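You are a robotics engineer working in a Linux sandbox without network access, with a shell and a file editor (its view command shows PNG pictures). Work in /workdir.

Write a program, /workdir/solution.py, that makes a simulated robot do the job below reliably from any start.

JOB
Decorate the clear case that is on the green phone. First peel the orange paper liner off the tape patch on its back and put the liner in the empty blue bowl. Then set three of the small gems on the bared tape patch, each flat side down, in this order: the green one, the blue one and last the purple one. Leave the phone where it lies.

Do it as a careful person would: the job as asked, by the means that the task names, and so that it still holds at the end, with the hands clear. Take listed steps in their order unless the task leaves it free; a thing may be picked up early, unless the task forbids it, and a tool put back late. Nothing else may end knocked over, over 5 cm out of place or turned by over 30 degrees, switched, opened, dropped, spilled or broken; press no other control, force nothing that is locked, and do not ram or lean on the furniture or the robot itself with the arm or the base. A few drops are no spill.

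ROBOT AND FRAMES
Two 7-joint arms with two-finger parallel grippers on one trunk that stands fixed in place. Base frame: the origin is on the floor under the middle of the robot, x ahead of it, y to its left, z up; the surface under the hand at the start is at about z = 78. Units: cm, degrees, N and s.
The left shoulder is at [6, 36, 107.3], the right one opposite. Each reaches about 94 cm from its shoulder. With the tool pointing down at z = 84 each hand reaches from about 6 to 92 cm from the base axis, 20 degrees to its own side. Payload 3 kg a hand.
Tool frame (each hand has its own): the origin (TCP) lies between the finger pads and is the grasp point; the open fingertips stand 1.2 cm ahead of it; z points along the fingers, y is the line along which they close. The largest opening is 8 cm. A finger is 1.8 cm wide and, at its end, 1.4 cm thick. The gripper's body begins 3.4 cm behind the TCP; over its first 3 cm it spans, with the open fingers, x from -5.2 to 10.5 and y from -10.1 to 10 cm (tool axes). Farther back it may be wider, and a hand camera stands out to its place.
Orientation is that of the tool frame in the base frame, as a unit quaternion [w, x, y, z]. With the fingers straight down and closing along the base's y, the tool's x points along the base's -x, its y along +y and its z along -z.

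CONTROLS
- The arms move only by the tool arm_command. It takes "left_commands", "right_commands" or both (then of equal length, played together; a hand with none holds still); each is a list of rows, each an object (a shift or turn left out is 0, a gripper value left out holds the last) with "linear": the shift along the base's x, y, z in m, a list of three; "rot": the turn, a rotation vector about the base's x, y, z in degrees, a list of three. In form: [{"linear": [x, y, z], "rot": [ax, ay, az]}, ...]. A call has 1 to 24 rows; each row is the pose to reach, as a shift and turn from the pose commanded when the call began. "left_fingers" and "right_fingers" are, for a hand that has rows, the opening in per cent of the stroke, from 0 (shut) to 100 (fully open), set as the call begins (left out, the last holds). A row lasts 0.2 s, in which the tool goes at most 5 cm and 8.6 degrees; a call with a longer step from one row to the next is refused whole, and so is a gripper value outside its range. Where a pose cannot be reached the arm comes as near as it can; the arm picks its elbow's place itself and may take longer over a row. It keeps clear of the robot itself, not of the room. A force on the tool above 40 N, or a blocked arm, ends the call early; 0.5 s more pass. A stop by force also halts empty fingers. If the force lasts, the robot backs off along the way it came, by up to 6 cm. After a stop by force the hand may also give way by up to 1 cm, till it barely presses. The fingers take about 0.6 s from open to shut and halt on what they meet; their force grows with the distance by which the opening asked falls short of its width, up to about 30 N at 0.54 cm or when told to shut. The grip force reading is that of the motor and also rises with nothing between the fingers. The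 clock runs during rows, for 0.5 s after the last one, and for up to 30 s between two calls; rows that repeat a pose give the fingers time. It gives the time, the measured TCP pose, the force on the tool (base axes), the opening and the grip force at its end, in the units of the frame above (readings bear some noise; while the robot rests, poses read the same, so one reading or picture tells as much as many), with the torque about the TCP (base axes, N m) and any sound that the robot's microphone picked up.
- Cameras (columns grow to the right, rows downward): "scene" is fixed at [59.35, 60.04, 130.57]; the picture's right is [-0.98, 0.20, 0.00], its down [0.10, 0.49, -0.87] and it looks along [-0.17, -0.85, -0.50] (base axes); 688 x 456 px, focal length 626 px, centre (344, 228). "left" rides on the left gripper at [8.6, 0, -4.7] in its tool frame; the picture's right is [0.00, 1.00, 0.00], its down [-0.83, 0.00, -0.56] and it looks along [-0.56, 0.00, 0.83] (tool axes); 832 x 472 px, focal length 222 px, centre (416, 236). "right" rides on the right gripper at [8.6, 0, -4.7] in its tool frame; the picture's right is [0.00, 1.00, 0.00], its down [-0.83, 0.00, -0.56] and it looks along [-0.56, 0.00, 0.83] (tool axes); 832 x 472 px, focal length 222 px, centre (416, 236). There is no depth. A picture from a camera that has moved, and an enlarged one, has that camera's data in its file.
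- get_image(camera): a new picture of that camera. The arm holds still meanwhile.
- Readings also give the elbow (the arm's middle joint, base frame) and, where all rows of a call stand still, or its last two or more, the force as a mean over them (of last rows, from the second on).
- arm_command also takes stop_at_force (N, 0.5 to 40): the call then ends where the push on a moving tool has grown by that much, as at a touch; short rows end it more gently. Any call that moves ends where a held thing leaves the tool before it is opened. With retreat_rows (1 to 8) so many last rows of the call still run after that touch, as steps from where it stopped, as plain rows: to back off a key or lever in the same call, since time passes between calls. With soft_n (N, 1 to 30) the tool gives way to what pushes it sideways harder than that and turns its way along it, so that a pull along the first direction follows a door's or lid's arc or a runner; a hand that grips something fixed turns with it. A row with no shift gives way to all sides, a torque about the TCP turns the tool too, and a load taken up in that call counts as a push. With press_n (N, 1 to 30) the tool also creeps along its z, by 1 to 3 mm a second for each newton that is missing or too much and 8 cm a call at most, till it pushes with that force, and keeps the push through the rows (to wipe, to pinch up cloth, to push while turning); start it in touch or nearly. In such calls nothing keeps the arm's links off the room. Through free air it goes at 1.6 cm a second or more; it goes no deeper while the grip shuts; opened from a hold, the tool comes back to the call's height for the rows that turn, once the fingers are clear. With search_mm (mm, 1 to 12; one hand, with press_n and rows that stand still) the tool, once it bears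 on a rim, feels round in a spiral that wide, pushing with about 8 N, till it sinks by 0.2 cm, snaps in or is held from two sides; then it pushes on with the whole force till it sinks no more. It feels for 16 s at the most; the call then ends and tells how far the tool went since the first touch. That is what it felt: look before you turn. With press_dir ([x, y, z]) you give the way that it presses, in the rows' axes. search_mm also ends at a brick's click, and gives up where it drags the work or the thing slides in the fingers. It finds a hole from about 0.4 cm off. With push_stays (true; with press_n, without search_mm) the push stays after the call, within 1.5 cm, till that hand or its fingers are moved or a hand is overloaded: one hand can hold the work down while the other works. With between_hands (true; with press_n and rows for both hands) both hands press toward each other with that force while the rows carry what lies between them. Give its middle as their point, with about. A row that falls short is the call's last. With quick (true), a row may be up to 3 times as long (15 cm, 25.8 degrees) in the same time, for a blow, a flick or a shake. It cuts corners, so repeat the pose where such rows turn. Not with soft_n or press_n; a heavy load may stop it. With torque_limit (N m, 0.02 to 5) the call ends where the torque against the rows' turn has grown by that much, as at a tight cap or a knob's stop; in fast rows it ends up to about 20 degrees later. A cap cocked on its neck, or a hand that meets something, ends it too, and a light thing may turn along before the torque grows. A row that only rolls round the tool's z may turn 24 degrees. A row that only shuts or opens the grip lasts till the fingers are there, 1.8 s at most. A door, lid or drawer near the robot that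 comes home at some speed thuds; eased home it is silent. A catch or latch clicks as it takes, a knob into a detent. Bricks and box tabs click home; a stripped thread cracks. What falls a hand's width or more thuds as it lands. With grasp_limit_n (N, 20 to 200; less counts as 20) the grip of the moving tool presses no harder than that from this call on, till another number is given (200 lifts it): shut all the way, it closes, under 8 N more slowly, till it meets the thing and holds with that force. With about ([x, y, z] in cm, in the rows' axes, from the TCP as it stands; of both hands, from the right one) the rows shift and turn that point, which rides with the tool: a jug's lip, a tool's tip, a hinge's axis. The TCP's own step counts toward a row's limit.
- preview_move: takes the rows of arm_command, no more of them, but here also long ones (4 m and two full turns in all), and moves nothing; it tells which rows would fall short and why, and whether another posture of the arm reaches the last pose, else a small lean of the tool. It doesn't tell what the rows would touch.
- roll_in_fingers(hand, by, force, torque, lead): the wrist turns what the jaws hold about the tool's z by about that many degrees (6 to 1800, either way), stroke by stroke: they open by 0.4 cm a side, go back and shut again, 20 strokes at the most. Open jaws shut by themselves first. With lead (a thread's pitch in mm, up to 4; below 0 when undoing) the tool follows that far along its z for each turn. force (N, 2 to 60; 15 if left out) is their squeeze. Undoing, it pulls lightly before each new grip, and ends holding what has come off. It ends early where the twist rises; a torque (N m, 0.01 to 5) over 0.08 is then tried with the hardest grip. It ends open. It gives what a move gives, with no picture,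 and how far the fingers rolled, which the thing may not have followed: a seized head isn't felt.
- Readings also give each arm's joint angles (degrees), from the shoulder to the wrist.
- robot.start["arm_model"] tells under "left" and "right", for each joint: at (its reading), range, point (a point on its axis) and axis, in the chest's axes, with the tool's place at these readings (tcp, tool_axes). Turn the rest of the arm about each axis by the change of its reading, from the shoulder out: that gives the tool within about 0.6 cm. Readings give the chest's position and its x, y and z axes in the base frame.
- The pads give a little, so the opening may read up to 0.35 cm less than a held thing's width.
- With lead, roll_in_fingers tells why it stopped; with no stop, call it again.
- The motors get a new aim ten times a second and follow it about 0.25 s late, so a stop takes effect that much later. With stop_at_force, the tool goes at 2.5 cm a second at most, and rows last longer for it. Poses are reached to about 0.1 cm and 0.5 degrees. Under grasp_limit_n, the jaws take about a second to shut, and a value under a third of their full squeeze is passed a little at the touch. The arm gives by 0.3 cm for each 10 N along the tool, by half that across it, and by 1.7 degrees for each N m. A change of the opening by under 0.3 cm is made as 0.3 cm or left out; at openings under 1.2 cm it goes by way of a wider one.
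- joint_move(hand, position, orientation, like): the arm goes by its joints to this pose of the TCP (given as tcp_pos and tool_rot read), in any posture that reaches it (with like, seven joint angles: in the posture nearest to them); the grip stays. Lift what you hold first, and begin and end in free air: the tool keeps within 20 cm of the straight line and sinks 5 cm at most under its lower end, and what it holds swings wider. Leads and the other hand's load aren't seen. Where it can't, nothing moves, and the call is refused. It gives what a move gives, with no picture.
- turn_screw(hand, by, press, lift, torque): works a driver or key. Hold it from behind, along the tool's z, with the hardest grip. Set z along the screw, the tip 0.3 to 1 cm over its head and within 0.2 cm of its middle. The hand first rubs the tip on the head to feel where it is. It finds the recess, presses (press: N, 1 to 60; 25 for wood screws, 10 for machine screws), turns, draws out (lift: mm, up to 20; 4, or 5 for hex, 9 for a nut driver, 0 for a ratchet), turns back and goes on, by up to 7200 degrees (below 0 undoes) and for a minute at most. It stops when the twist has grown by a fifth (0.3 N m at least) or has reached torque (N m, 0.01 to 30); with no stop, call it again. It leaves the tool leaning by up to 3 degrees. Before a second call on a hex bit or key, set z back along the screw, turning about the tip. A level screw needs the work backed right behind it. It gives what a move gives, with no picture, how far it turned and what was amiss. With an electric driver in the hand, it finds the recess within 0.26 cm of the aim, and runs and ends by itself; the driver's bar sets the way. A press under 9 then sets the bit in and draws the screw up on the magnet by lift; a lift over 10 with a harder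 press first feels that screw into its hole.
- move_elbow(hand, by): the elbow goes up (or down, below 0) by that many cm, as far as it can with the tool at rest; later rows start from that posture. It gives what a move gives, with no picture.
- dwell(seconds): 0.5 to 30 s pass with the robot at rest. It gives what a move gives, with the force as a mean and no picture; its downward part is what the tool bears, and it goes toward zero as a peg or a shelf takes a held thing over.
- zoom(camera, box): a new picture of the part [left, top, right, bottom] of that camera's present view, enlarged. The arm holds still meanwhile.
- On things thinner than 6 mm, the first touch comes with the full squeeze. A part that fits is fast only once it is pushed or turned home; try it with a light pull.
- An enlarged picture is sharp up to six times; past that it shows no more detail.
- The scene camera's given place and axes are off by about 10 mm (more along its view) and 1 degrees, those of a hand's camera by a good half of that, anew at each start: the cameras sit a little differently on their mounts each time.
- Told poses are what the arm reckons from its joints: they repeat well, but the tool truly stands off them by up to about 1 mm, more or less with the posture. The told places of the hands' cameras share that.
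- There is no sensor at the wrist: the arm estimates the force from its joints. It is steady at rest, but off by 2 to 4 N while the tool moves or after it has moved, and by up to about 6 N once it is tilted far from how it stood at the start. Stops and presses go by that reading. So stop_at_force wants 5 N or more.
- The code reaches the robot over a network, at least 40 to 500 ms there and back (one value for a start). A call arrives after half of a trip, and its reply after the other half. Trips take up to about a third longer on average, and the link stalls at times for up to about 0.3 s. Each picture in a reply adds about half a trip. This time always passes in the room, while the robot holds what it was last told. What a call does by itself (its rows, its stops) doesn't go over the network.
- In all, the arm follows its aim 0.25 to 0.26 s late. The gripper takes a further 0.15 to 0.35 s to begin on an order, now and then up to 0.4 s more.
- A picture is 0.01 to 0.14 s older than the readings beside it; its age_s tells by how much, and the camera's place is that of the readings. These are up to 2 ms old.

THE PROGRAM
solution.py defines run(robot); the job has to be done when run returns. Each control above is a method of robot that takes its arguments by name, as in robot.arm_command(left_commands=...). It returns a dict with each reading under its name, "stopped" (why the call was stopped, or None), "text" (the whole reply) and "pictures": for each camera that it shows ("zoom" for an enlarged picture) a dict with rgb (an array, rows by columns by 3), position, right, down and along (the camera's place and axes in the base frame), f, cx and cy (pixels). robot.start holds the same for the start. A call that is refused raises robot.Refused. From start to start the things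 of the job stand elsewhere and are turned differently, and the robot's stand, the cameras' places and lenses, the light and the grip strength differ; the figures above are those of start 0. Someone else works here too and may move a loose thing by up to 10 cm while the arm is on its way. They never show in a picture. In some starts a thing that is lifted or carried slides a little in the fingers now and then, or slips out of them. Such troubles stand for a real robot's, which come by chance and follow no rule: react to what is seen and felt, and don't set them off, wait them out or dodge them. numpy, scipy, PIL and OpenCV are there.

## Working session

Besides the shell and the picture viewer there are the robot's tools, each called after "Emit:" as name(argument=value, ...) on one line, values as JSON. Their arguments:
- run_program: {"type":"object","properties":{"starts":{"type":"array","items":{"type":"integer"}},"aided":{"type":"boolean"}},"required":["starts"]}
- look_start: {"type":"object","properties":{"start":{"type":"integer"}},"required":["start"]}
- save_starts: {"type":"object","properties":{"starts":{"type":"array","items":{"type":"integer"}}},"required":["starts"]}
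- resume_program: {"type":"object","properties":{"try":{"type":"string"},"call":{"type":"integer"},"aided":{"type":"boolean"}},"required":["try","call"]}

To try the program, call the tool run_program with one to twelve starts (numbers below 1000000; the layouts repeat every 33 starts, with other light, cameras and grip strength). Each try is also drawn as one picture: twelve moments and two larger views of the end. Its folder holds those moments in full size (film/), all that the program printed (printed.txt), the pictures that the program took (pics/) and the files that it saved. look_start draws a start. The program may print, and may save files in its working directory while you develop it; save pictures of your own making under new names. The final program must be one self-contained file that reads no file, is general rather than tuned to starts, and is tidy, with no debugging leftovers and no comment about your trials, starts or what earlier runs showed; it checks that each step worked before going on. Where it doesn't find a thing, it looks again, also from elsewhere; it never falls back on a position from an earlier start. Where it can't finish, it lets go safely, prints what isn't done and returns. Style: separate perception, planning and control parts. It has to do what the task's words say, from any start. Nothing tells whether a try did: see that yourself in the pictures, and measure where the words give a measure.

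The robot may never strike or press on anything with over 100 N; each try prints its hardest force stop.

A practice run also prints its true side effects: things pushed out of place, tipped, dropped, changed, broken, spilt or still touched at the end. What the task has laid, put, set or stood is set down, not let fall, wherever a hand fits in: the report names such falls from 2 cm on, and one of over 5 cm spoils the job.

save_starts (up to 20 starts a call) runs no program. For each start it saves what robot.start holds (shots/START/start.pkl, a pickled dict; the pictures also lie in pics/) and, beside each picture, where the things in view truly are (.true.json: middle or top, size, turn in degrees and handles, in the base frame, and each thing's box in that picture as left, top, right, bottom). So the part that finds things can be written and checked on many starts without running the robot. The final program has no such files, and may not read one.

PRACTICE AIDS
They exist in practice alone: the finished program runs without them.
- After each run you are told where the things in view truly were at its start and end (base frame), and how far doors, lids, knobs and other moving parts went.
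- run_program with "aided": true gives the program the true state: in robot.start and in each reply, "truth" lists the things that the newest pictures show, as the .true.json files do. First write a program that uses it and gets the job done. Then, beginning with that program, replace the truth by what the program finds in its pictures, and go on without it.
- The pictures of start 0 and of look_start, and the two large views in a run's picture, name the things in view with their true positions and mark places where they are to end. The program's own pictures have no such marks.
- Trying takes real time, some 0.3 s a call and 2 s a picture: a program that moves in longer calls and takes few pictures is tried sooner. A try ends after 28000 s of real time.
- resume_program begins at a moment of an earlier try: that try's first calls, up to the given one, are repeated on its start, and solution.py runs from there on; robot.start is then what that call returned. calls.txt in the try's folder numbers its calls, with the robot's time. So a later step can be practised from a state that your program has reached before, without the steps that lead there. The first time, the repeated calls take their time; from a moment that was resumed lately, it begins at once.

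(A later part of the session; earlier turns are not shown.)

```bash
cd /workdir && cat build.sh && wc -l src/* && cat src/p1_head.py src/p2_perc.py
```

```text
#!/bin/bash
# ./build.sh        -> clean solution.py ; ./build.sh dev [extra] -> with logging tail
cd /workdir
cat src/p1_head.py src/p2_perc.py src/p3_plan.py src/p4_ctrl.py src/p5_job.py > solution.py
[ "$1" = dev ] && cat src/dev.py $2 >> solution.py
python3 -m py_compile solution.py
   48 src/dev.py
   46 src/p1_head.py
  264 src/p2_perc.py
  147 src/p3_plan.py
  120 src/p4_ctrl.py
  361 src/p5_job.py
  986 total
"""Peel the liner off the phone case, put it in the blue bowl and set three gems on the tape.

Lengths are in cm, angles in degrees and forces in N, all in the robot's base frame.
The parts are: perception (pictures to places), planning (places to hand poses),
control (hand poses to robot calls) and the job, which strings them together.
"""
from dataclasses import dataclass, replace

import cv2
import numpy as np
from scipy.optimize import least_squares
from scipy.spatial.transform import Rotation

TABLE_Z = 78.0
CASE_Z = TABLE_Z + 1.0
PHONE_LENGTH, PHONE_WIDTH = 15.2, 7.5
LINER_LENGTH, LINER_WIDTH = 10.5, 5.1
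BOWL_RADIUS, BOWL_RIM_Z = 6.6, TABLE_Z + 5.9
GEM_WIDTH = 1.55
GEM_ORDER = ("green", "blue", "purple")

SHOULDERS = {"left": np.array([6.0, 36.0]), "right": np.array([6.0, -36.0])}
FINGERTIP = 1.25  # how far the fingertips stand ahead of the TCP


class Trouble(Exception):
    """A step did not work; the message says which."""


def direction(angle):
    return np.array([np.cos(np.radians(angle)), np.sin(np.radians(angle))])


def heading(vector):
    return float(np.degrees(np.arctan2(vector[1], vector[0])))


def distance(a, b):
    return float(np.linalg.norm(np.asarray(a)[:2] - np.asarray(b)[:2]))


def nearest_turn(angle, reference, period):
    """The angle, changed by whole periods to lie nearest to the reference."""
    return angle - period * round((angle - reference) / period)


# ---------------------------------------------------------------------------------------------
# Perception
# ---------------------------------------------------------------------------------------------

# Lowest hue, highest hue, least saturation and least value, on OpenCV's scales.
COLOURS = {
    "liner": (10, 24, 170, 50),
    "phone": (10, 50, 28, 70),
    "bowl": (88, 102, 40, 35),
    "green": (60, 87, 60, 30),
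    "blue": (100, 116, 110, 35),
    "purple": (124, 152, 60, 30),
    "anything": (0, 180, 70, 50),
}


@dataclass
class Patch:
    """A flat region: its convex outline and the smallest rectangle round it."""
    outline: np.ndarray
    area: float
    centre: np.ndarray
    length: float
    width: float
    angle: float

    @classmethod
    def around(cls, outline, area):
        centre, (a, b), angle = cv2.minAreaRect(outline.astype(np.float32))
        angle = nearest_turn(angle if a >= b else angle + 90, 0, 180)
        return cls(outline, area, np.array(centre), max(a, b), min(a, b), angle)

    def local(self, points):
        """Points as distances along and across the rectangle, from its centre."""
        axes = np.array([direction(self.angle), direction(self.angle + 90)])
        return (np.asarray(points) - self.centre) @ axes.T

    def point(self, along, across=0.0):
        return self.centre + along * direction(self.angle) + across * direction(self.angle + 90)


class View:
    """A white-balanced picture with its camera. `mount` corrects the camera's told pose."""

    def __init__(self, picture, mount=(0.0,) * 6):
        rgb = picture["rgb"].astype(np.float32)
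        high, low = rgb.max(axis=2), rgb.min(axis=2)
        grey = (high > 70) & (high < 245) & (high - low < 0.25 * high)
        white = np.median(rgb[grey], axis=0) if grey.any() else np.full(3, 170.0)
        self.rgb = np.clip(rgb * (170 / white), 0, 255).astype(np.uint8)
        self.told_position = np.array(picture["position"], float)
        self.told_axes = np.array([picture[k] for k in ("right", "down", "along")], float)
        self.lens = np.array([[picture["f"], 0, picture["cx"] - 0.5],
                              [0, picture["f"], picture["cy"] - 0.5], [0, 0, 1]])
        self.mount = np.array(mount)

    @property
    def position(self):
        return self.told_position + self.mount[:3] @ self.told_axes

    def homography(self, z):
        """Maps (x, y, 1) on the level plane at height z to pixels."""
        axes = Rotation.from_rotvec(self.mount[3:], degrees=True).as_matrix() @ self.told_axes
        origin = axes @ ([0, 0, z] - self.position)
        return self.lens @ np.column_stack([axes[:, 0], axes[:, 1], origin])

    def to_pixels(self, points, z):
        return transform(self.homography(z), points)

    def to_plane(self, pixels, z):
        return transform(np.linalg.inv(self.homography(z)), pixels)


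class Plan:
    """A square of a view, redrawn as seen from above on the level plane at height z."""

    def __init__(self, view, z, centre, half, cell):
        self.cell = cell
        self.origin = np.asarray(centre[:2], float) - half
        size = int(2 * half / cell)
        grid = np.array([[cell, 0, self.origin[0]], [0, cell, self.origin[1]], [0, 0, 1]])
        warp = view.homography(z) @ grid
        flags = cv2.INTER_LINEAR | cv2.WARP_INVERSE_MAP
        self.rgb = cv2.warpPerspective(view.rgb, warp, (size, size), flags=flags)
        steps = np.arange(size)
        ahead = warp[2, 0] * steps + warp[2, 1] * steps[:, None] + warp[2, 2] > 1
        frame = np.ones(view.rgb.shape[:2], np.uint8)
        self.seen = (cv2.warpPerspective(frame, warp, (size, size), flags=flags) > 0) & ahead
        self.hsv = cv2.cvtColor(self.rgb, cv2.COLOR_RGB2HSV)

    def mask(self, colour):
        low, high, saturation, value = COLOURS[colour]
        return (cv2.inRange(self.hsv, (low, saturation, value), (high, 255, 255)) > 0) & self.seen

    def points(self, mask):
        return self.origin + self.cell * np.argwhere(mask)[:, ::-1]

    def patches(self, mask, least_area, bridge=0.0, prune=0.0):
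        """Regions of the mask, after closing gaps under `bridge` and removing parts under `prune`."""
        image = mask.astype(np.uint8)
        for size, operation in ((bridge, cv2.MORPH_CLOSE), (prune, cv2.MORPH_OPEN)):
            cells = 2 * int(size / self.cell / 2) + 1
            disc = cv2.getStructuringElement(cv2.MORPH_ELLIPSE, (cells, cells))
            image = cv2.morphologyEx(image, operation, disc)
        contours, _ = cv2.findContours(image, cv2.RETR_EXTERNAL, cv2.CHAIN_APPROX_NONE)
        areas = [cv2.contourArea(contour) * self.cell ** 2 for contour in contours]
        return [Patch.around(self.origin + self.cell * cv2.convexHull(contour)[:, 0], area)
                for contour, area in zip(contours, areas) if area >= least_area]

    def share(self, mask, points):
        """The share of the points that lie on the mask."""
        cells = np.round((points - self.origin) / self.cell).astype(int)
        inside = ((cells >= 0) & (cells < len(mask))).all(axis=1)
        return mask[cells[inside, 1], cells[inside, 0]].sum() / len(points)


def transform(matrix, points):
    mapped = np.asarray(points, float) @ matrix[:, :2].T + matrix[:, 2]
    return mapped[..., :2] / mapped[..., 2:]


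def ring(centre, radius, count=36):
    return centre + radius * direction(np.arange(count) * 360 / count).T


def wide_plan(view, z):
    """A coarse plan of all of the table that the arms reach."""
    return Plan(view, z, (55, 3), 56, 0.125)


def clear_sight(view, place):
    """Whether the place lies within the arms' reach and is not seen at a grazing angle."""
    return (min(distance(place, shoulder) for shoulder in SHOULDERS.values()) < 86
            and distance(place, view.position) < 2.4 * (view.position[2] - TABLE_Z))


def find_phone(view):
    """The green phone, the only thing of its size in these colours that is partly leaf green."""
    plan = wide_plan(view, CASE_Z)
    green = plan.mask("phone") & (plan.hsv[..., 0] >= 30)
    for patch in plan.patches(plan.mask("phone"), 60, bridge=0.4, prune=1.5):
        border = np.array([patch.point(a * (patch.length / 2 - 0.7), b * (patch.width / 2 - 0.7))
                           for a in np.linspace(-1, 1, 9) for b in (-1, 1)])
        if (abs(patch.length - PHONE_LENGTH) < 2.0 and abs(patch.width - PHONE_WIDTH) < 1.5
                and plan.share(green, border) > 0.3):
            return patch
    return None


def find_flat_liner(view, near):
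    """The liner where it lies flat and wholly in view on the case, with its four corners."""
    plan = Plan(view, CASE_Z, near, 12, 0.03)
    redness = cv2.GaussianBlur(plan.rgb[..., 0].astype(np.float32) - plan.rgb[..., 1], (0, 0), 1.5)
    core = plan.mask("liner")
    if not core.any():
        return None
    mask = (redness > 0.35 * np.median(redness[core])) & plan.seen
    for patch in plan.patches(mask, 0.75 * LINER_LENGTH * LINER_WIDTH, prune=0.5):
        if (abs(patch.length - LINER_LENGTH) < 1.3 and abs(patch.width - LINER_WIDTH) < 0.8
                and patch.area > 0.92 * patch.length * patch.width):
            edge = mask & ~cv2.erode(mask.astype(np.uint8), np.ones((3, 3), np.uint8)).astype(bool)
            corners = fit_corners(patch, plan.points(edge))
            if corners is not None:
                return Patch.around(corners, patch.area), corners
    return None


def fit_corners(patch, edge):
    """Where straight lines through the edge points along the four sides of the patch meet."""
    local, half = patch.local(edge), np.array([patch.length, patch.width]) / 2
    lines = []
    for axis, sign in ((0, 1), (1, 1), (0, -1), (1, -1)):
        on_side = ((np.abs(local[:, axis] - sign * half[axis]) < 0.5)
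                   & (np.abs(local[:, 1 - axis]) < half[1 - axis] - 0.6))
        if on_side.sum() < 30:
            return None
        dx, dy, x, y = cv2.fitLine(edge[on_side].astype(np.float32), cv2.DIST_HUBER, 0, 0.01, 0.01)[:, 0]
        lines.append(np.cross([x, y, 1.0], [x + dx, y + dy, 1.0]))
    corners = np.cross(lines, np.roll(lines, -1, axis=0))
    return corners[:, :2] / corners[:, 2:]


def find_bowl(view):
    """The centre of the blue bowl's rim: the largest circle within its outline."""
    plan = wide_plan(view, BOWL_RIM_Z)
    for patch in plan.patches(plan.mask("bowl"), 60, bridge=0.6, prune=0.4):
        filled = np.zeros(plan.seen.shape, np.uint8)
        cv2.fillConvexPoly(filled, np.round((patch.outline - plan.origin) / plan.cell).astype(np.int32), 1)
        depth = cv2.distanceTransform(filled, cv2.DIST_L2, 5) * plan.cell
        centre = plan.points(depth > depth.max() - 0.1).mean(axis=0)
        if (abs(depth.max() - BOWL_RADIUS) < 0.9 and patch.length < 3 * BOWL_RADIUS
                and plan.share(plan.seen, ring(centre, BOWL_RADIUS + 0.3)) > 0.9):
            return centre
    return None


def find_gems(view, colour, z=TABLE_Z):
    """Centres of the lone gems of this colour that lie on the plane at height z."""
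    z += 0.08
    plan = wide_plan(view, z)
    centres = []
    for rough in plan.patches(plan.mask(colour), 0.4, bridge=0.4):
        if rough.length > 3.5 or not clear_sight(view, rough.centre):
            continue
        close = Plan(view, z, rough.centre, 2.5, 0.025)
        mask = close.mask(colour)
        patches = close.patches(mask, 0.5, bridge=0.3, prune=0.1)
        if not patches:
            continue
        gem = max(patches, key=lambda patch: patch.area)
        slack = 0.25 + distance(gem.centre, view.position) / 100
        around = ring(gem.centre, gem.length / 2 + 0.4)
        bluish = (close.hsv[..., 0] > 55) & close.mask("anything")
        if (abs(gem.width - GEM_WIDTH) < slack + 0.1 and gem.length < GEM_WIDTH + 2 * slack
                and close.share(close.seen & ~bluish, around) > 0.7):
            moments = cv2.moments((gem.outline - gem.centre).astype(np.float32))
            centres.append(gem.centre + np.array([moments["m10"], moments["m01"]]) / moments["m00"])
    return centres


def find_loose_liner(view):
    """The liner wherever it lies outside the bowl, flat or bent."""
    plan = wide_plan(view, TABLE_Z + 0.7)
    for patch in plan.patches(plan.mask("liner") & (plan.hsv[..., 0] < 23), 14, bridge=0.4, prune=0.6):
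        if 5 < patch.length < 14 and patch.width < 8 and clear_sight(view, patch.centre):
            return patch
    return None


def liner_lies_in(view, bowl):
    """Whether a view from above the bowl shows the liner within the rim."""
    plan = Plan(view, BOWL_RIM_Z, bowl, BOWL_RADIUS, 0.05)
    inside = np.linalg.norm(plan.points(plan.mask("liner")) - bowl, axis=1) < BOWL_RADIUS - 0.5
    return inside.sum() * plan.cell ** 2 > 6


def find_clutter(view, gem, z):
    """Points of other coloured things that lie round a gem."""
    plan = Plan(view, z + 0.4, gem, 6, 0.1)
    mask = cv2.morphologyEx(plan.mask("anything").astype(np.uint8), cv2.MORPH_OPEN, np.ones((3, 3), np.uint8))
    points = plan.points(mask > 0)
    return points[np.linalg.norm(points - gem, axis=1) > 1.4]


def fit_mount(sightings, z):
    """The camera correction that makes views of the same points agree, and the error in pixels.

    `sightings` holds (view, pixels) pairs; the points lie on the plane at height z.
    """
    spread = np.array([0.5, 0.5, 0.5, 0.6, 0.6, 0.6])

    def misfit(values):
        errors = []
        for view, pixels in sightings:
            view.mount = values[:6]
            errors.append((view.to_pixels(values[6:].reshape(-1, 2), z) - pixels).ravel())
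        return np.concatenate(errors + [0.6 * values[:6] / spread])

    first_view, first_pixels = sightings[0]
    guess = np.concatenate([np.zeros(6), first_view.to_plane(first_pixels, z).ravel()])
    fit = least_squares(misfit, guess)
    return fit.x[:6], float(np.sqrt(np.mean(fit.fun[:-6] ** 2)))
```

```bash
cd /workdir && cat src/p3_plan.py src/p4_ctrl.py
```

```text
# ---------------------------------------------------------------------------------------------
# Planning
# ---------------------------------------------------------------------------------------------

TRAVEL_Z = BOWL_RIM_Z + 5.0  # fingertip heights
SIGHTING_HEIGHT = 6.5
CARRY_Z = TABLE_Z + 2.4
UPRIGHT_REACH = 78.5  # farther from its shoulder, a hand has to lean outward
GEM_SPACING = 2.9
GEM_OPENING = 2.7


@dataclass(frozen=True)
class Pose:
    """Where the middle of the fingertips is, with the fingers pointing down.

    At yaw 0 the camera looks along +x. A positive lean swings the fingertips away from it.
    """
    x: float
    y: float
    z: float
    yaw: float
    lean: float = 0.0

    @property
    def place(self):
        return np.array([self.x, self.y])

    @property
    def rotation(self):
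        return Rotation.from_euler("ZY", [self.yaw, 180 - self.lean], degrees=True)

    @property
    def tcp(self):
        return np.array([self.x, self.y, self.z]) - self.rotation.apply([0, 0, FINGERTIP])

    def at(self, place):
        return replace(self, x=float(place[0]), y=float(place[1]))

    def level(self, z):
        return replace(self, z=float(z))


PARKED = {"left": Pose(44, 48, 102, -30), "right": Pose(44, -48, 102, 30)}
VANTAGE_POINTS = (
    ("left", Pose(33, 13, 103, 0)), ("left", Pose(56, 20, 100, 0)),
    ("right", Pose(31, -12, 103, 0)), ("right", Pose(58, -10, 100, 0)),
    ("left", Pose(40, 38, 100, -10)), ("left", Pose(42, 22, 98, -140)), ("left", Pose(66, 30, 96, -60)),
    ("right", Pose(40, -30, 100, 0)), ("right", Pose(42, -6, 98, 150)), ("right", Pose(70, -8, 96, 70)),
)

# Boxes of the hand above the fingers: x range and half width in tool axes, and underside above the TCP.
HAND_BOXES = (((-2.3, 2.3), 10.1, 3.4), ((-5.2, -2.3), 2.2, 4.4), ((2.3, 10.5), 2.2, 5.0))


def interpolate(poses, step, turn=7.0):
    """Poses along straight lines through the given ones, at most `step` and `turn` apart."""
    path = []
    for start, goal in zip(poses, poses[1:]):
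        a, b = (np.array([p.x, p.y, p.z, p.yaw, p.lean]) for p in (start, goal))
        count = np.ceil(max(np.linalg.norm((b - a)[:3]) / step, np.linalg.norm((b - a)[3:]) / turn, 1))
        path += [Pose(*(a + (b - a) * (k + 1) / count)) for k in range(int(count))]
    return path


def outward(side, place):
    return heading(np.asarray(place) - SHOULDERS[side])


def reaching(side, place, z, yaw=None):
    """A pose over the place, leaning outward as far as its distance from the shoulder demands."""
    yaw = outward(side, place) if yaw is None else yaw
    excess = max(0.0, distance(place, SHOULDERS[side]) - UPRIGHT_REACH)
    gain = 22 * np.cos(np.radians(yaw - outward(side, place)))
    lean = np.degrees(np.arcsin(np.clip(excess / gain, -0.4, 0.4))) if abs(gain) > 1 else 0.0
    return Pose(float(place[0]), float(place[1]), float(z), float(yaw), float(lean))


def choose_side(*places):
    """The arm for which all these places lie most easily between too near and too far."""
    def strain(side):
        reaches = np.array([distance(place, SHOULDERS[side]) for place in places])
        return (np.abs(reaches - 55).mean() + 6 * np.maximum(0, reaches - UPRIGHT_REACH).sum()
                + 12 * np.maximum(0, 34 - reaches).sum())
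    return min(SHOULDERS, key=strain)


def bowl_clearance(pose, bowl):
    """The least distance between the underside of the hand and the bowl."""
    points = [(x, y, -height) for (back, front), half, height in HAND_BOXES
              for x in np.linspace(back, front, 7) for y in np.linspace(-half, half, 21)]
    points = pose.tcp + pose.rotation.apply(points)
    beside = np.linalg.norm(points[:, :2] - bowl, axis=1) - BOWL_RADIUS
    return float(np.maximum(beside, points[:, 2] - BOWL_RIM_Z).min())


def finger_clearance(pose, clutter):
    """The least distance between the opened fingers and things that lie about."""
    if not len(clutter):
        return np.inf
    local = np.abs((clutter - pose.place) @ np.array([direction(pose.yaw), direction(pose.yaw + 90)]).T)
    return float(np.linalg.norm(np.maximum(local - [0.9, GEM_OPENING / 2 + 1.4], 0), axis=1).min())


def gem_grips(side, gem, z, bowl, clutter, tried):
    """Poses for taking a gem, the best first: clear of the bowl and clutter, upright, and untried."""
    middle = outward(side, gem)
    turns = np.arange(-100, 190, 10) * (1 if side == "right" else -1)
    rated = []
    for turn in turns:
        upright = reaching(side, gem, z, middle + turn)
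        for extra in (0, 3, 6, 9):
            pose = replace(upright, lean=upright.lean + extra)
            cost = (abs(turn) / 60 + 0.5 * abs(pose.lean)
                    + 40 * max(0.0, 0.6 - bowl_clearance(pose, bowl))
                    + 4 * max(0.0, 1.5 - finger_clearance(pose, clutter))
                    + 2 * sum(abs(nearest_turn(pose.yaw - yaw, 0, 180)) < 25 for yaw in tried))
            rated.append((cost, pose))
    rated.sort(key=lambda entry: entry[0])
    return [pose for _, pose in rated if bowl_clearance(pose, bowl) > 0.1]


def way_round(start, goal, bowl):
    """Places to pass so that low fingers keep clear of the bowl between start and goal."""
    radius = BOWL_RADIUS + 5.5
    length = distance(start, goal)
    along = direction(heading(goal - start))
    across = np.array([-along[1], along[0]])
    ahead, aside = (bowl - start) @ along, (bowl - start) @ across
    away = -1.0 if aside > 0 else 1.0
    arc = [(ahead + radius * np.sin(a), aside + away * radius * np.cos(a))
           for a in np.radians(np.arange(-75, 76, 15))]
    return [start + s * along + d * across for s, d in arc if 0 < s < length and d * away > 0]


def free_slot(tape, taken):
    """The next place in a row along the tape that leaves room for the fingers."""
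    slots = [tape.point(along) for along in np.arange(-GEM_SPACING, LINER_LENGTH / 2 - 1.4, 0.1)]
    return max(slots, key=lambda slot: min([distance(slot, gem) for gem in taken] + [GEM_SPACING - 0.05]))


def peel_path(side, grip):
    """Up and over the liner, so that it rolls off the tape without dragging the phone."""
    return [reaching(side, grip.place + forward * direction(grip.yaw), grip.z + up, grip.yaw)
            for forward, up in ((0, 1), (1, 2.5), (3, 4.5), (5, 7), (7, 10), (8, 13))]


# ---------------------------------------------------------------------------------------------
# Control
# ---------------------------------------------------------------------------------------------

ROWS_PER_CALL = 24
FULL_OPENING = 8.0


class Hand:
    """One arm with its gripper and camera."""

    def __init__(self, robot, side):
        self.robot, self.side = robot, side
        self.reading = robot.start
        self.mount = np.zeros(6)
        self.yaw_hint = 0.0

    def read(self, name):
        return self.reading[f"{self.side}_{name}"]

    @property
    def rotation(self):
        w, x, y, z = self.read("tool_rot")
        return Rotation.from_quat([x, y, z, w])

    @property
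    def pose(self):
        axes = self.rotation.as_matrix()
        yaw = nearest_turn(heading(axes[:, 1]) - 90, self.yaw_hint, 360)
        lean = np.degrees(np.arcsin(axes[:2, 2] @ direction(yaw)))
        return Pose(*(self.read("tcp_pos") + FINGERTIP * axes[:, 2]), yaw, lean)

    @property
    def holds_gem(self):
        return self.read("grasp_force") > 0.6 and 1.1 < self.read("finger_gap") < 1.75

    @property
    def holds_liner(self):
        return self.read("grasp_force") > 10 and self.read("finger_gap") > 0.07

    def look(self):
        return View(self.robot.get_image(camera=self.side)["pictures"][self.side], self.mount)

    def row(self, pose):
        return {"linear": ((pose.tcp - self.read("tcp_pos")) / 100).tolist(),
                "rot": (pose.rotation * self.rotation.inv()).as_rotvec(degrees=True).tolist()}

    def command(self, rows, opening=None, **options):
        options[f"{self.side}_commands"] = rows
        if opening is not None:
            options[f"{self.side}_fingers"] = 100 * opening / FULL_OPENING
        self.reading = self.robot.arm_command(**options)
        return not self.reading["stopped"]

    def can_reach(self, *waypoints):
        """Whether the arm could follow these poses from where it stands."""
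        rows, start = [], self.pose
        for pose in waypoints:
            row = self.row(pose)
            if abs(pose.yaw - start.yaw) > 170:
                row["rot"] = [0.0, 0.0, pose.yaw - start.yaw]
            rows.append(row)
        return "fall short" not in self.robot.preview_move(**{f"{self.side}_commands": rows})["text"]

    def follow(self, *waypoints, step=4.0, **options):
        """Moves along straight lines; False if something stopped the hand."""
        path = interpolate([self.pose, *waypoints], step)
        for first in range(0, len(path), ROWS_PER_CALL):
            part = path[first:first + ROWS_PER_CALL]
            self.yaw_hint = (part[0].yaw + part[-1].yaw) / 2
            if not self.command([self.row(pose) for pose in part], **options):
                return False
        return True

    def move(self, *waypoints, tolerance=0.7, **options):
        """Moves through free air and makes sure that the hand got there."""
        if not self.follow(*waypoints, **options):
            raise Trouble(f"the {self.side} hand was stopped: {self.reading['stopped']}")
        if np.linalg.norm(waypoints[-1].tcp - self.read("tcp_pos")) > tolerance:
            raise Trouble(f"the {self.side} hand fell short of its goal")

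    def travel(self, goal, **options):
        """Goes up, across above everything on the table, and down."""
        here = self.pose
        self.move(here.level(max(here.z, TRAVEL_Z)), goal.level(max(goal.z, TRAVEL_Z)), goal, **options)

    def rest(self, rows=4, **options):
        self.command([{"linear": [0.0, 0.0, 0.0]}] * rows, **options)

    def set_opening(self, opening, **options):
        self.rest(opening=opening, **options)

    def touch_down(self, over, surface):
        """Lowers the fingertips till they bear lightly; gives the pose in which they do."""
        if self.follow(over.level(surface + 0.9), step=0.5, stop_at_force=8):
            if self.follow(over.level(surface - 0.9), step=0.05, stop_at_force=5):
                raise Trouble("the fingers met no surface")
        self.rest(press_n=4)
        return over.level(self.pose.z)

    def close_gently(self, start, end):
        """Slides the fingertips together over a surface, in the least steps that the jaws make."""
        for opening in np.arange(start - 0.32, end - 0.01, -0.32):
            self.set_opening(opening, press_n=4)

    def spring_fingers(self, opening):
        """Sets the jaws a little narrower than a gem, so that they can be pushed over its rim.

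        The jaws squeeze hard on anything wider than the opening asked, which shoots a domed gem
        out. They leave out very small changes, so asking for slightly more keeps them springy.
        """
        for allowance in (0.13, 0.09):
            self.set_opening(opening + 0.65)
            self.set_opening(opening)
            self.set_opening(opening + allowance)
            if self.read("finger_gap") < opening + 0.15:
                return
        raise Trouble("the jaws did not keep their opening")
```

```bash
cd /workdir && cat src/p5_job.py src/dev.py
```

```text
# ---------------------------------------------------------------------------------------------
# The job
# ---------------------------------------------------------------------------------------------

ATTEMPTS = 8


class Job:
    """The steps of the job, with what the hands' cameras have last shown."""

    def __init__(self, robot):
        self.robot = robot
        self.hands = {side: Hand(robot, side) for side in SHOULDERS}
        self.places = {}       # "bowl" and the gems' colours
        self.ranges = {}       # from how far each of them was seen
        self.phone = None
        self.tape_offset = 0.0  # of the tape's centre from the phone's, along the phone
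        self.on_tape = {}
        self.tried_yaws = []

    # ----- looking -----

    def note(self, name, place, view):
        """Keeps the closest sighting of a thing, or a newer one if the thing has moved."""
        seen_from = np.linalg.norm(view.position - [*place, TABLE_Z])
        if (name not in self.places or seen_from < self.ranges[name] + 5
                or distance(place, self.places[name]) > 0.04 * seen_from):
            self.places[name], self.ranges[name] = place, seen_from

    def look(self, hand):
        view = hand.look()
        phone = find_phone(view)
        if phone is not None:
            if self.phone is not None:
                phone.angle = nearest_turn(phone.angle, self.phone.angle, 180)
            self.phone = phone
        bowl = find_bowl(view)
        if bowl is not None:
            self.note("bowl", bowl, view)
        for colour in GEM_ORDER:
            gem = self.see_gem(view, colour)
            if gem is not None:
                self.note(colour, gem, view)
        return view

    def on_phone(self, place):
        return bool((np.abs(self.phone.local(place)) < [PHONE_LENGTH / 2, PHONE_WIDTH / 2]).all())

    def see_gem(self, view, colour):
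        """The gem of this colour that is nearest to the camera, on the table or on the case."""
        gems = find_gems(view, colour)
        if self.phone is not None:
            gems = ([gem for gem in find_gems(view, colour, CASE_Z) if self.on_phone(gem)] or gems)
        return min(gems, key=lambda gem: distance(gem, view.position), default=None)

    def search(self, what, found):
        """Looks from one place after another till `found(view)` gives something."""
        for side, pose in VANTAGE_POINTS:
            hand = self.take_hand(side)
            hand.travel(pose, tolerance=5, opening=FULL_OPENING)
            result = found(self.look(hand))
            if result is not None:
                return result
        raise Trouble(f"the {what} was not found")

    def locate(self, name):
        if name not in self.places:
            self.search(name if name == "bowl" else f"{name} gem", lambda view: self.places.get(name))
        return self.places[name]

    def view_phone(self, hand):
        """Looks at the phone from above and gives that view."""
        for yaw_change in (0, 40, -40):
            place = self.phone.point(-1.5)
            earlier = self.phone
            hand.travel(reaching(hand.side, place, CASE_Z + 13, outward(hand.side, place) + yaw_change))
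            view = self.look(hand)
            if self.phone is not earlier:
                return view
        self.phone = None
        self.search("phone", lambda view: self.phone)
        raise Trouble("the phone was not where it had been seen")

    @property
    def tape(self):
        return replace(self.phone, centre=self.phone.point(self.tape_offset))

    def lies_on_tape(self, gem):
        margin = GEM_WIDTH / 2
        return bool((np.abs(self.tape.local(gem)) < [LINER_LENGTH / 2 - margin, LINER_WIDTH / 2 - margin]).all())

    # ----- the hands -----

    def take_hand(self, side):
        """Gives one hand, after moving the other out of its way."""
        for other in self.hands.values():
            if other.side != side and distance(other.pose.place, PARKED[other.side].place) > 5:
                other.travel(PARKED[other.side], tolerance=5)
        return self.hands[side]

    def let_go(self):
        """Sets down whatever a hand still holds and lifts both hands clear."""
        for hand in self.hands.values():
            if hand.holds_gem or hand.holds_liner:
                hand.follow(hand.pose.level(TABLE_Z - 0.3), step=0.2, stop_at_force=5)
                hand.set_opening(GEM_OPENING)
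            if hand.pose.z < TRAVEL_Z:
                hand.follow(hand.pose.level(TRAVEL_Z), step=1.5)

    def persist(self, step, *arguments):
        """Runs a step till it works; each attempt begins by looking afresh."""
        for attempt in range(ATTEMPTS):
            try:
                return step(*arguments, attempt)
            except (Trouble, self.robot.Refused) as trouble:
                self.let_go()
                if attempt == ATTEMPTS - 1:
                    raise Trouble(str(trouble)) from trouble
                print(f"Trying again: {trouble}.")

    # ----- getting ready -----

    def calibrate(self, side, attempt):
        """Finds how a hand's camera truly sits, from several views of the liner's corners."""
        hand = self.take_hand(side)
        if self.phone is None:
            self.look(hand)
        if self.phone is None:
            self.search("phone", lambda view: self.phone)
            hand = self.take_hand(side)
        hand.set_opening(FULL_OPENING)
        self.view_phone(hand)
        place = self.phone.point(-2.5)
        sightings = []
        for turn, height in ((-55, 14), (-55, 6), (0, 6), (55, 6), (55, 14)):
            hand.move(reaching(side, place, CASE_Z + height, outward(side, place) + turn), tolerance=3)
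            view = hand.look()
            found = find_flat_liner(view, self.phone.centre)
            if found is not None:
                corners = found[1][np.argsort([heading(c) for c in self.phone.local(found[1] + self.phone.centre - found[0].centre)])]
                sightings.append((view, view.to_pixels(corners, CASE_Z)))
        if len(sightings) < 4:
            raise Trouble("the liner was not seen from enough sides")
        mount, error = fit_mount(sightings, CASE_Z)
        if error > 1.5:
            raise Trouble("the views of the liner do not agree")
        hand.mount = mount
        self.places.clear()
        view = self.view_phone(hand)
        found = find_flat_liner(view, self.phone.centre)
        if found is None:
            raise Trouble("the liner was not seen on the phone")
        self.tape_offset = float(self.phone.local(found[0].centre)[0])

    # ----- the liner -----

    def grip_liner(self, hand, over, surface):
        """Pushes the liner's long edges together till it arches up, and shuts on the arch."""
        opening = LINER_WIDTH + 1.0
        contact = hand.touch_down(over, surface)
        hand.close_gently(opening, LINER_WIDTH - 1.6)
        lifted = contact.level(contact.z + 0.3)
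        grip = lifted.at(lifted.place + 0.8 * direction(lifted.yaw))
        hand.follow(lifted, step=0.1)
        hand.follow(grip.level(hand.pose.z), step=0.3)
        hand.set_opening(0.0, rows=5)
        if not hand.holds_liner:
            raise Trouble("the fingers did not catch the liner")
        return grip

    def peel_liner(self, hand, attempt):
        inset = (1.5, 2.3, 3.2)[attempt % 3]
        liner = self.tape
        hand.set_opening(LINER_WIDTH + 1.0)
        for _ in range(3):
            over = reaching(hand.side, liner.point(inset - LINER_LENGTH / 2), CASE_Z + SIGHTING_HEIGHT, liner.angle)
            hand.travel(over) if distance(hand.pose.place, over.place) > 5 else hand.move(over)
            found = find_flat_liner(self.look(hand), liner.centre)
            liner = self.tape if found is None else found[0]
            liner.angle = nearest_turn(liner.angle, self.phone.angle, 180)
            place = liner.point(inset - LINER_LENGTH / 2)
            if distance(place, over.place) < 0.5:
                over = reaching(hand.side, place, over.z, liner.angle)
                hand.move(over.level(CASE_Z + 2))
                grip = self.grip_liner(hand, over, CASE_Z)
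                hand.move(*peel_path(hand.side, grip), step=0.4, tolerance=3)
                return
        raise Trouble("the phone did not stay in one place")

    def pick_up_liner(self, hand, liner):
        """Takes the liner where it has come to lie loose."""
        hand.set_opening(LINER_WIDTH + 1.0)
        hand.travel(reaching(hand.side, liner.centre, TABLE_Z + 12))
        liner = find_loose_liner(self.look(hand))
        if liner is None:
            raise Trouble("the loose liner was not seen from above")
        liner.angle = nearest_turn(liner.angle, outward(hand.side, liner.centre), 180)
        over = reaching(hand.side, liner.point(2.0 - liner.length / 2), TRAVEL_Z, liner.angle)
        hand.move(over, over.level(CASE_Z + 3))
        grip = self.grip_liner(hand, over, TABLE_Z)
        hand.move(grip.level(TRAVEL_Z + 2), step=1.0, tolerance=3)

    def view_bowl(self, hand, yaw):
        """Looks into the bowl from above; gives the view and the bowl's centre."""
        for _ in range(3):
            expected = self.places["bowl"]
            hand.move(reaching(hand.side, expected + 2.0 * direction(yaw), BOWL_RIM_Z + 11, yaw), step=3, tolerance=3)
            view = self.look(hand)
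            bowl = find_bowl(view)
            if bowl is None:
                break
            if distance(bowl, expected) < 3:
                return view, bowl
        del self.places["bowl"]
        raise Trouble("the bowl was not where it had been seen")

    def lay_liner_in_bowl(self, hand):
        """The liner stands out ahead of the fingers, so they go in behind the bowl's centre."""
        yaw = outward(hand.side, self.places["bowl"])
        _, bowl = self.view_bowl(hand, yaw)
        if not hand.holds_liner:
            raise Trouble("the liner slipped out of the fingers")
        inside = reaching(hand.side, bowl - 2.5 * direction(yaw), BOWL_RIM_Z - 3.5, yaw)
        hand.move(inside.level(TRAVEL_Z))
        hand.follow(inside, step=0.5, stop_at_force=6)
        hand.set_opening(1.6)
        hand.set_opening(3.2)
        hand.move(inside.level(TRAVEL_Z), step=1.0)

    def liner_is_in_bowl(self, hand):
        self.locate("bowl")
        hand = self.take_hand(hand.side)
        hand.travel(hand.pose.level(max(hand.pose.z, TRAVEL_Z)))
        return liner_lies_in(*self.view_bowl(hand, outward(hand.side, self.places["bowl"])))

    def remove_liner(self, attempt):
        bowl = self.locate("bowl")
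        hand = self.take_hand(choose_side(self.tape.point(-3), self.tape.point(3), bowl))
        if attempt and self.liner_is_in_bowl(hand):
            return
        liner = find_loose_liner(self.view_phone(hand)) or self.search("liner", find_loose_liner)
        if distance(liner.centre, self.tape.centre) < 3:
            self.peel_liner(self.take_hand(hand.side), attempt)
        else:
            hand = self.take_hand(choose_side(liner.centre, bowl))
            self.pick_up_liner(hand, liner)
        if not hand.holds_liner:
            raise Trouble("the liner slipped out of the fingers")
        self.lay_liner_in_bowl(hand)
        if not self.liner_is_in_bowl(hand):
            raise Trouble("the liner is not in the bowl")

    # ----- the gems -----

    def sight_gem(self, hand, colour, tolerance):
        """Looks at the gem under the hand; gives the view and the gem's place."""
        view = self.look(hand)
        gem = self.see_gem(view, colour)
        if gem is None:
            del self.places[colour]
            raise Trouble(f"the {colour} gem is not where it was seen")
        self.places[colour] = gem
        if distance(gem, hand.pose.place) > tolerance:
            raise Trouble(f"the {colour} gem has moved")
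        return view, gem

    def approach_gem(self, hand, colour):
        """Brings the opened fingers over the gem; gives the pose in which to take it."""
        hand.travel(reaching(hand.side, self.places[colour], TABLE_Z + 13), opening=GEM_OPENING, tolerance=3)
        view, gem = self.sight_gem(hand, colour, 6)
        surface = CASE_Z if self.on_phone(gem) else TABLE_Z
        clutter = find_clutter(view, gem, surface)
        grips = gem_grips(hand.side, gem, surface, self.places["bowl"], clutter, self.tried_yaws)
        grip = next((g for g in grips[:12] if hand.can_reach(g.level(TRAVEL_Z), g)), None)
        if grip is None:
            raise Trouble(f"the {colour} gem cannot be reached")
        hand.move(grip.level(TRAVEL_Z), grip.level(surface + SIGHTING_HEIGHT))
        _, gem = self.sight_gem(hand, colour, 1.0)
        return grip.at(gem)

    def take_gem(self, hand, grip, attempt):
        """Centres the gem between the fingers, then pushes the springy fingers over its rim."""
        self.tried_yaws.append(grip.yaw)
        hand.move(grip.level(grip.z + 2))
        contact = hand.touch_down(grip, grip.z)
        if contact.z > grip.z + 0.33 + np.sin(np.radians(abs(grip.lean))):
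            raise Trouble("the fingers came down on something beside the gem")
        for opening in (GEM_WIDTH + 0.8, GEM_WIDTH + 0.45, GEM_WIDTH + 0.1, GEM_WIDTH + 0.5):
            hand.set_opening(opening)
        hand.move(contact.level(contact.z + 0.7), step=0.3)
        hand.spring_fingers(GEM_WIDTH - 0.13 - 0.02 * min(len(self.tried_yaws) - 1, 3))
        hand.move(contact.level(contact.z + 0.4), step=0.1)
        hand.follow(contact.level(contact.z - 0.25), step=0.04)
        hand.rest(rows=2)
        hand.move(contact.level(max(CARRY_Z, contact.z + 1.4)), step=0.3)
        if not hand.holds_gem:
            raise Trouble("the fingers did not hold the gem")

    def carry_gem(self, hand):
        """Carries the gem low over the table to its place above the tape; gives that pose."""
        for _ in range(3):
            slot = free_slot(self.tape, self.on_tape.values())
            here = hand.pose
            yaw = nearest_turn(self.tape.angle, outward(hand.side, slot), 180)
            over = reaching(hand.side, slot, CARRY_Z, yaw)
            detour = [here.at(place) for place in way_round(here.place, slot, self.places["bowl"])]
            hand.move(*detour, over, step=2.0)
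            if not hand.holds_gem:
                raise Trouble("the gem slipped out of the fingers")
            self.check_phone(hand)
            if distance(free_slot(self.tape, self.on_tape.values()), slot) < 1.0:
                return over
        raise Trouble("the phone did not stay in one place")

    def check_phone(self, hand):
        pass

    def gem_is_set(self, hand, colour):
        """Looks at the tape and notes where the gems lie on it."""
        view = self.view_phone(hand)
        gems = {name: self.see_gem(view, name) for name in GEM_ORDER}
        self.on_tape = {name: gem for name, gem in gems.items() if gem is not None and self.lies_on_tape(gem)}
        return colour in self.on_tape

    def set_gem(self, colour, attempt):
        self.locate("bowl")
        gem = self.locate(colour)
        hand = self.take_hand(choose_side(gem, free_slot(self.tape, self.on_tape.values())))
        if self.on_phone(gem) and self.gem_is_set(hand, colour):
            return
        self.take_gem(hand, self.approach_gem(hand, colour), attempt)
        over = self.carry_gem(hand)
        contact = hand.touch_down(over, CASE_Z)
        hand.set_opening(GEM_WIDTH + 0.5)
        hand.move(contact.level(contact.z + 1.0), step=0.1)
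        if not self.gem_is_set(hand, colour):
            raise Trouble(f"the {colour} gem is not on the tape")
        self.tried_yaws.clear()

    # ----- all of it -----

    def run(self):
        steps = [("put the liner in the bowl", self.remove_liner, ())]
        steps += [(f"set the {colour} gem on the tape", self.set_gem, (colour,)) for colour in GEM_ORDER]
        try:
            for side in self.hands:
                self.persist(self.calibrate, side)
            while steps:
                _, step, arguments = steps[0]
                self.persist(step, *arguments)
                steps.pop(0)
            print("The liner is in the bowl and the three gems are on the tape.")
        except Trouble as trouble:
            print(f"Gave up: {trouble}. Not done: {'; '.join(name for name, _, _ in steps)}.")
        for hand in self.hands.values():
            here = hand.pose
            hand.follow(here.level(max(here.z, TRAVEL_Z)), PARKED[hand.side])


def run(robot):
    Job(robot).run()


# ---- dev only ----
import pickle as _pk, traceback as _tb
_log = open('log.txt', 'w')
def LOG(*a): print(*a, file=_log, flush=True)
_truth = {'t': []}
def T(name): return [t for t in _truth['t'] if t['name'] == name]
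def _look(self):
    r = self.robot.get_image(camera=self.side)
    _truth['t'] = r.get('truth', [])
    return View(r["pictures"][self.side], self.mount)
Hand.look = _look
_cmd = Hand.command
def _command(self, rows, opening=None, **o):
    ok = _cmd(self, rows, opening, **o)
    p = self.pose
    extra = [l[:200] for l in self.reading['text'].split('\n') if not l.startswith(('clock','left_','right_','chest','left joints','right joints','stops so far'))]
    LOG(f"  {self.reading['clock']} {self.side[0]} n{len(rows)} {'' if opening is None else 'op%.2f' % opening} {o or ''} -> {p.x:.2f},{p.y:.2f},{p.z:.2f} y{p.yaw:.0f} l{p.lean:.1f} gap {self.read('finger_gap')} gf {self.read('grasp_force')} F {self.read('wrist_force')}", (self.reading['stopped'] or '')[20:90], extra if not self.reading['stopped'] and extra else '')
    return ok
Hand.command = _command
_fm = fit_mount
def fit_mount(s, z):
    m, e = _fm(s, z); LOG('MOUNT', len(s), m.round(2), round(e, 2)); return m, e
def _wrap(name, after=None):
    f = getattr(Job, name)
    def g(self, *a):
        LOG('>', name, [getattr(x, 'side', x) if not isinstance(x, Patch) else 'patch' for x in a])
        try: r = f(self, *a)
        except Trouble as e:
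            LOG('TROUBLE in', name, e); raise
        if after: after(self, a, r)
        return r
    setattr(Job, name, g)
def _gem(self, a, r):
    g = r[1]; G = T('flat-back gem')
    if G:
        t = min(G, key=lambda t: distance(t['centre'], g)); e = g - t['centre'][:2]; y = a[0].pose.yaw
        LOG('GEM', a[1], g.round(2), 'err fwd/side', round(e @ direction(y), 2), round(e @ direction(y + 90), 2), 'tilt', t['tilt'])
def _ph(self, a, r):
    for t in T('phone'): LOG('PHONE', t['centre'], t['yaw'], 'seen', self.phone.centre.round(2), round(self.phone.angle, 1), round(self.phone.length, 1), round(self.phone.width, 1), 'off', round(self.tape_offset, 2))
def _bw(self, a, r):
    for t in T('soaking bowl'): LOG('BOWL', t['centre'], 'seen', r[1].round(2))
    for t in T('orange tape liner'): LOG('LINER', t['centre'], t['own_corners'])
def _set(self, a, r):
    LOG('SET', r, {k: v.round(1).tolist() for k, v in self.on_tape.items()}, [(t['centre'], t['tilt']) for t in T('flat-back gem') if t['centre'][2] > 78.9])
_wrap('sight_gem', _gem); _wrap('view_phone', _ph); _wrap('view_bowl', _bw); _wrap('gem_is_set', _set)
for _n in ('calibrate', 'peel_liner', 'pick_up_liner', 'grip_liner', 'lay_liner_in_bowl', 'search', 'take_gem', 'carry_gem', 'set_gem', 'remove_liner'): _wrap(_n)
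```

```bash
cd /workdir && ./build.sh dev && wc -l solution.py; ls runs 2>/dev/null | tail -3; ls
```

```text
986 solution.py
023_start0
024_start4
025_start0
__pycache__
build.sh
pics
runs
shots
solution.py
src
start0
tmp
```

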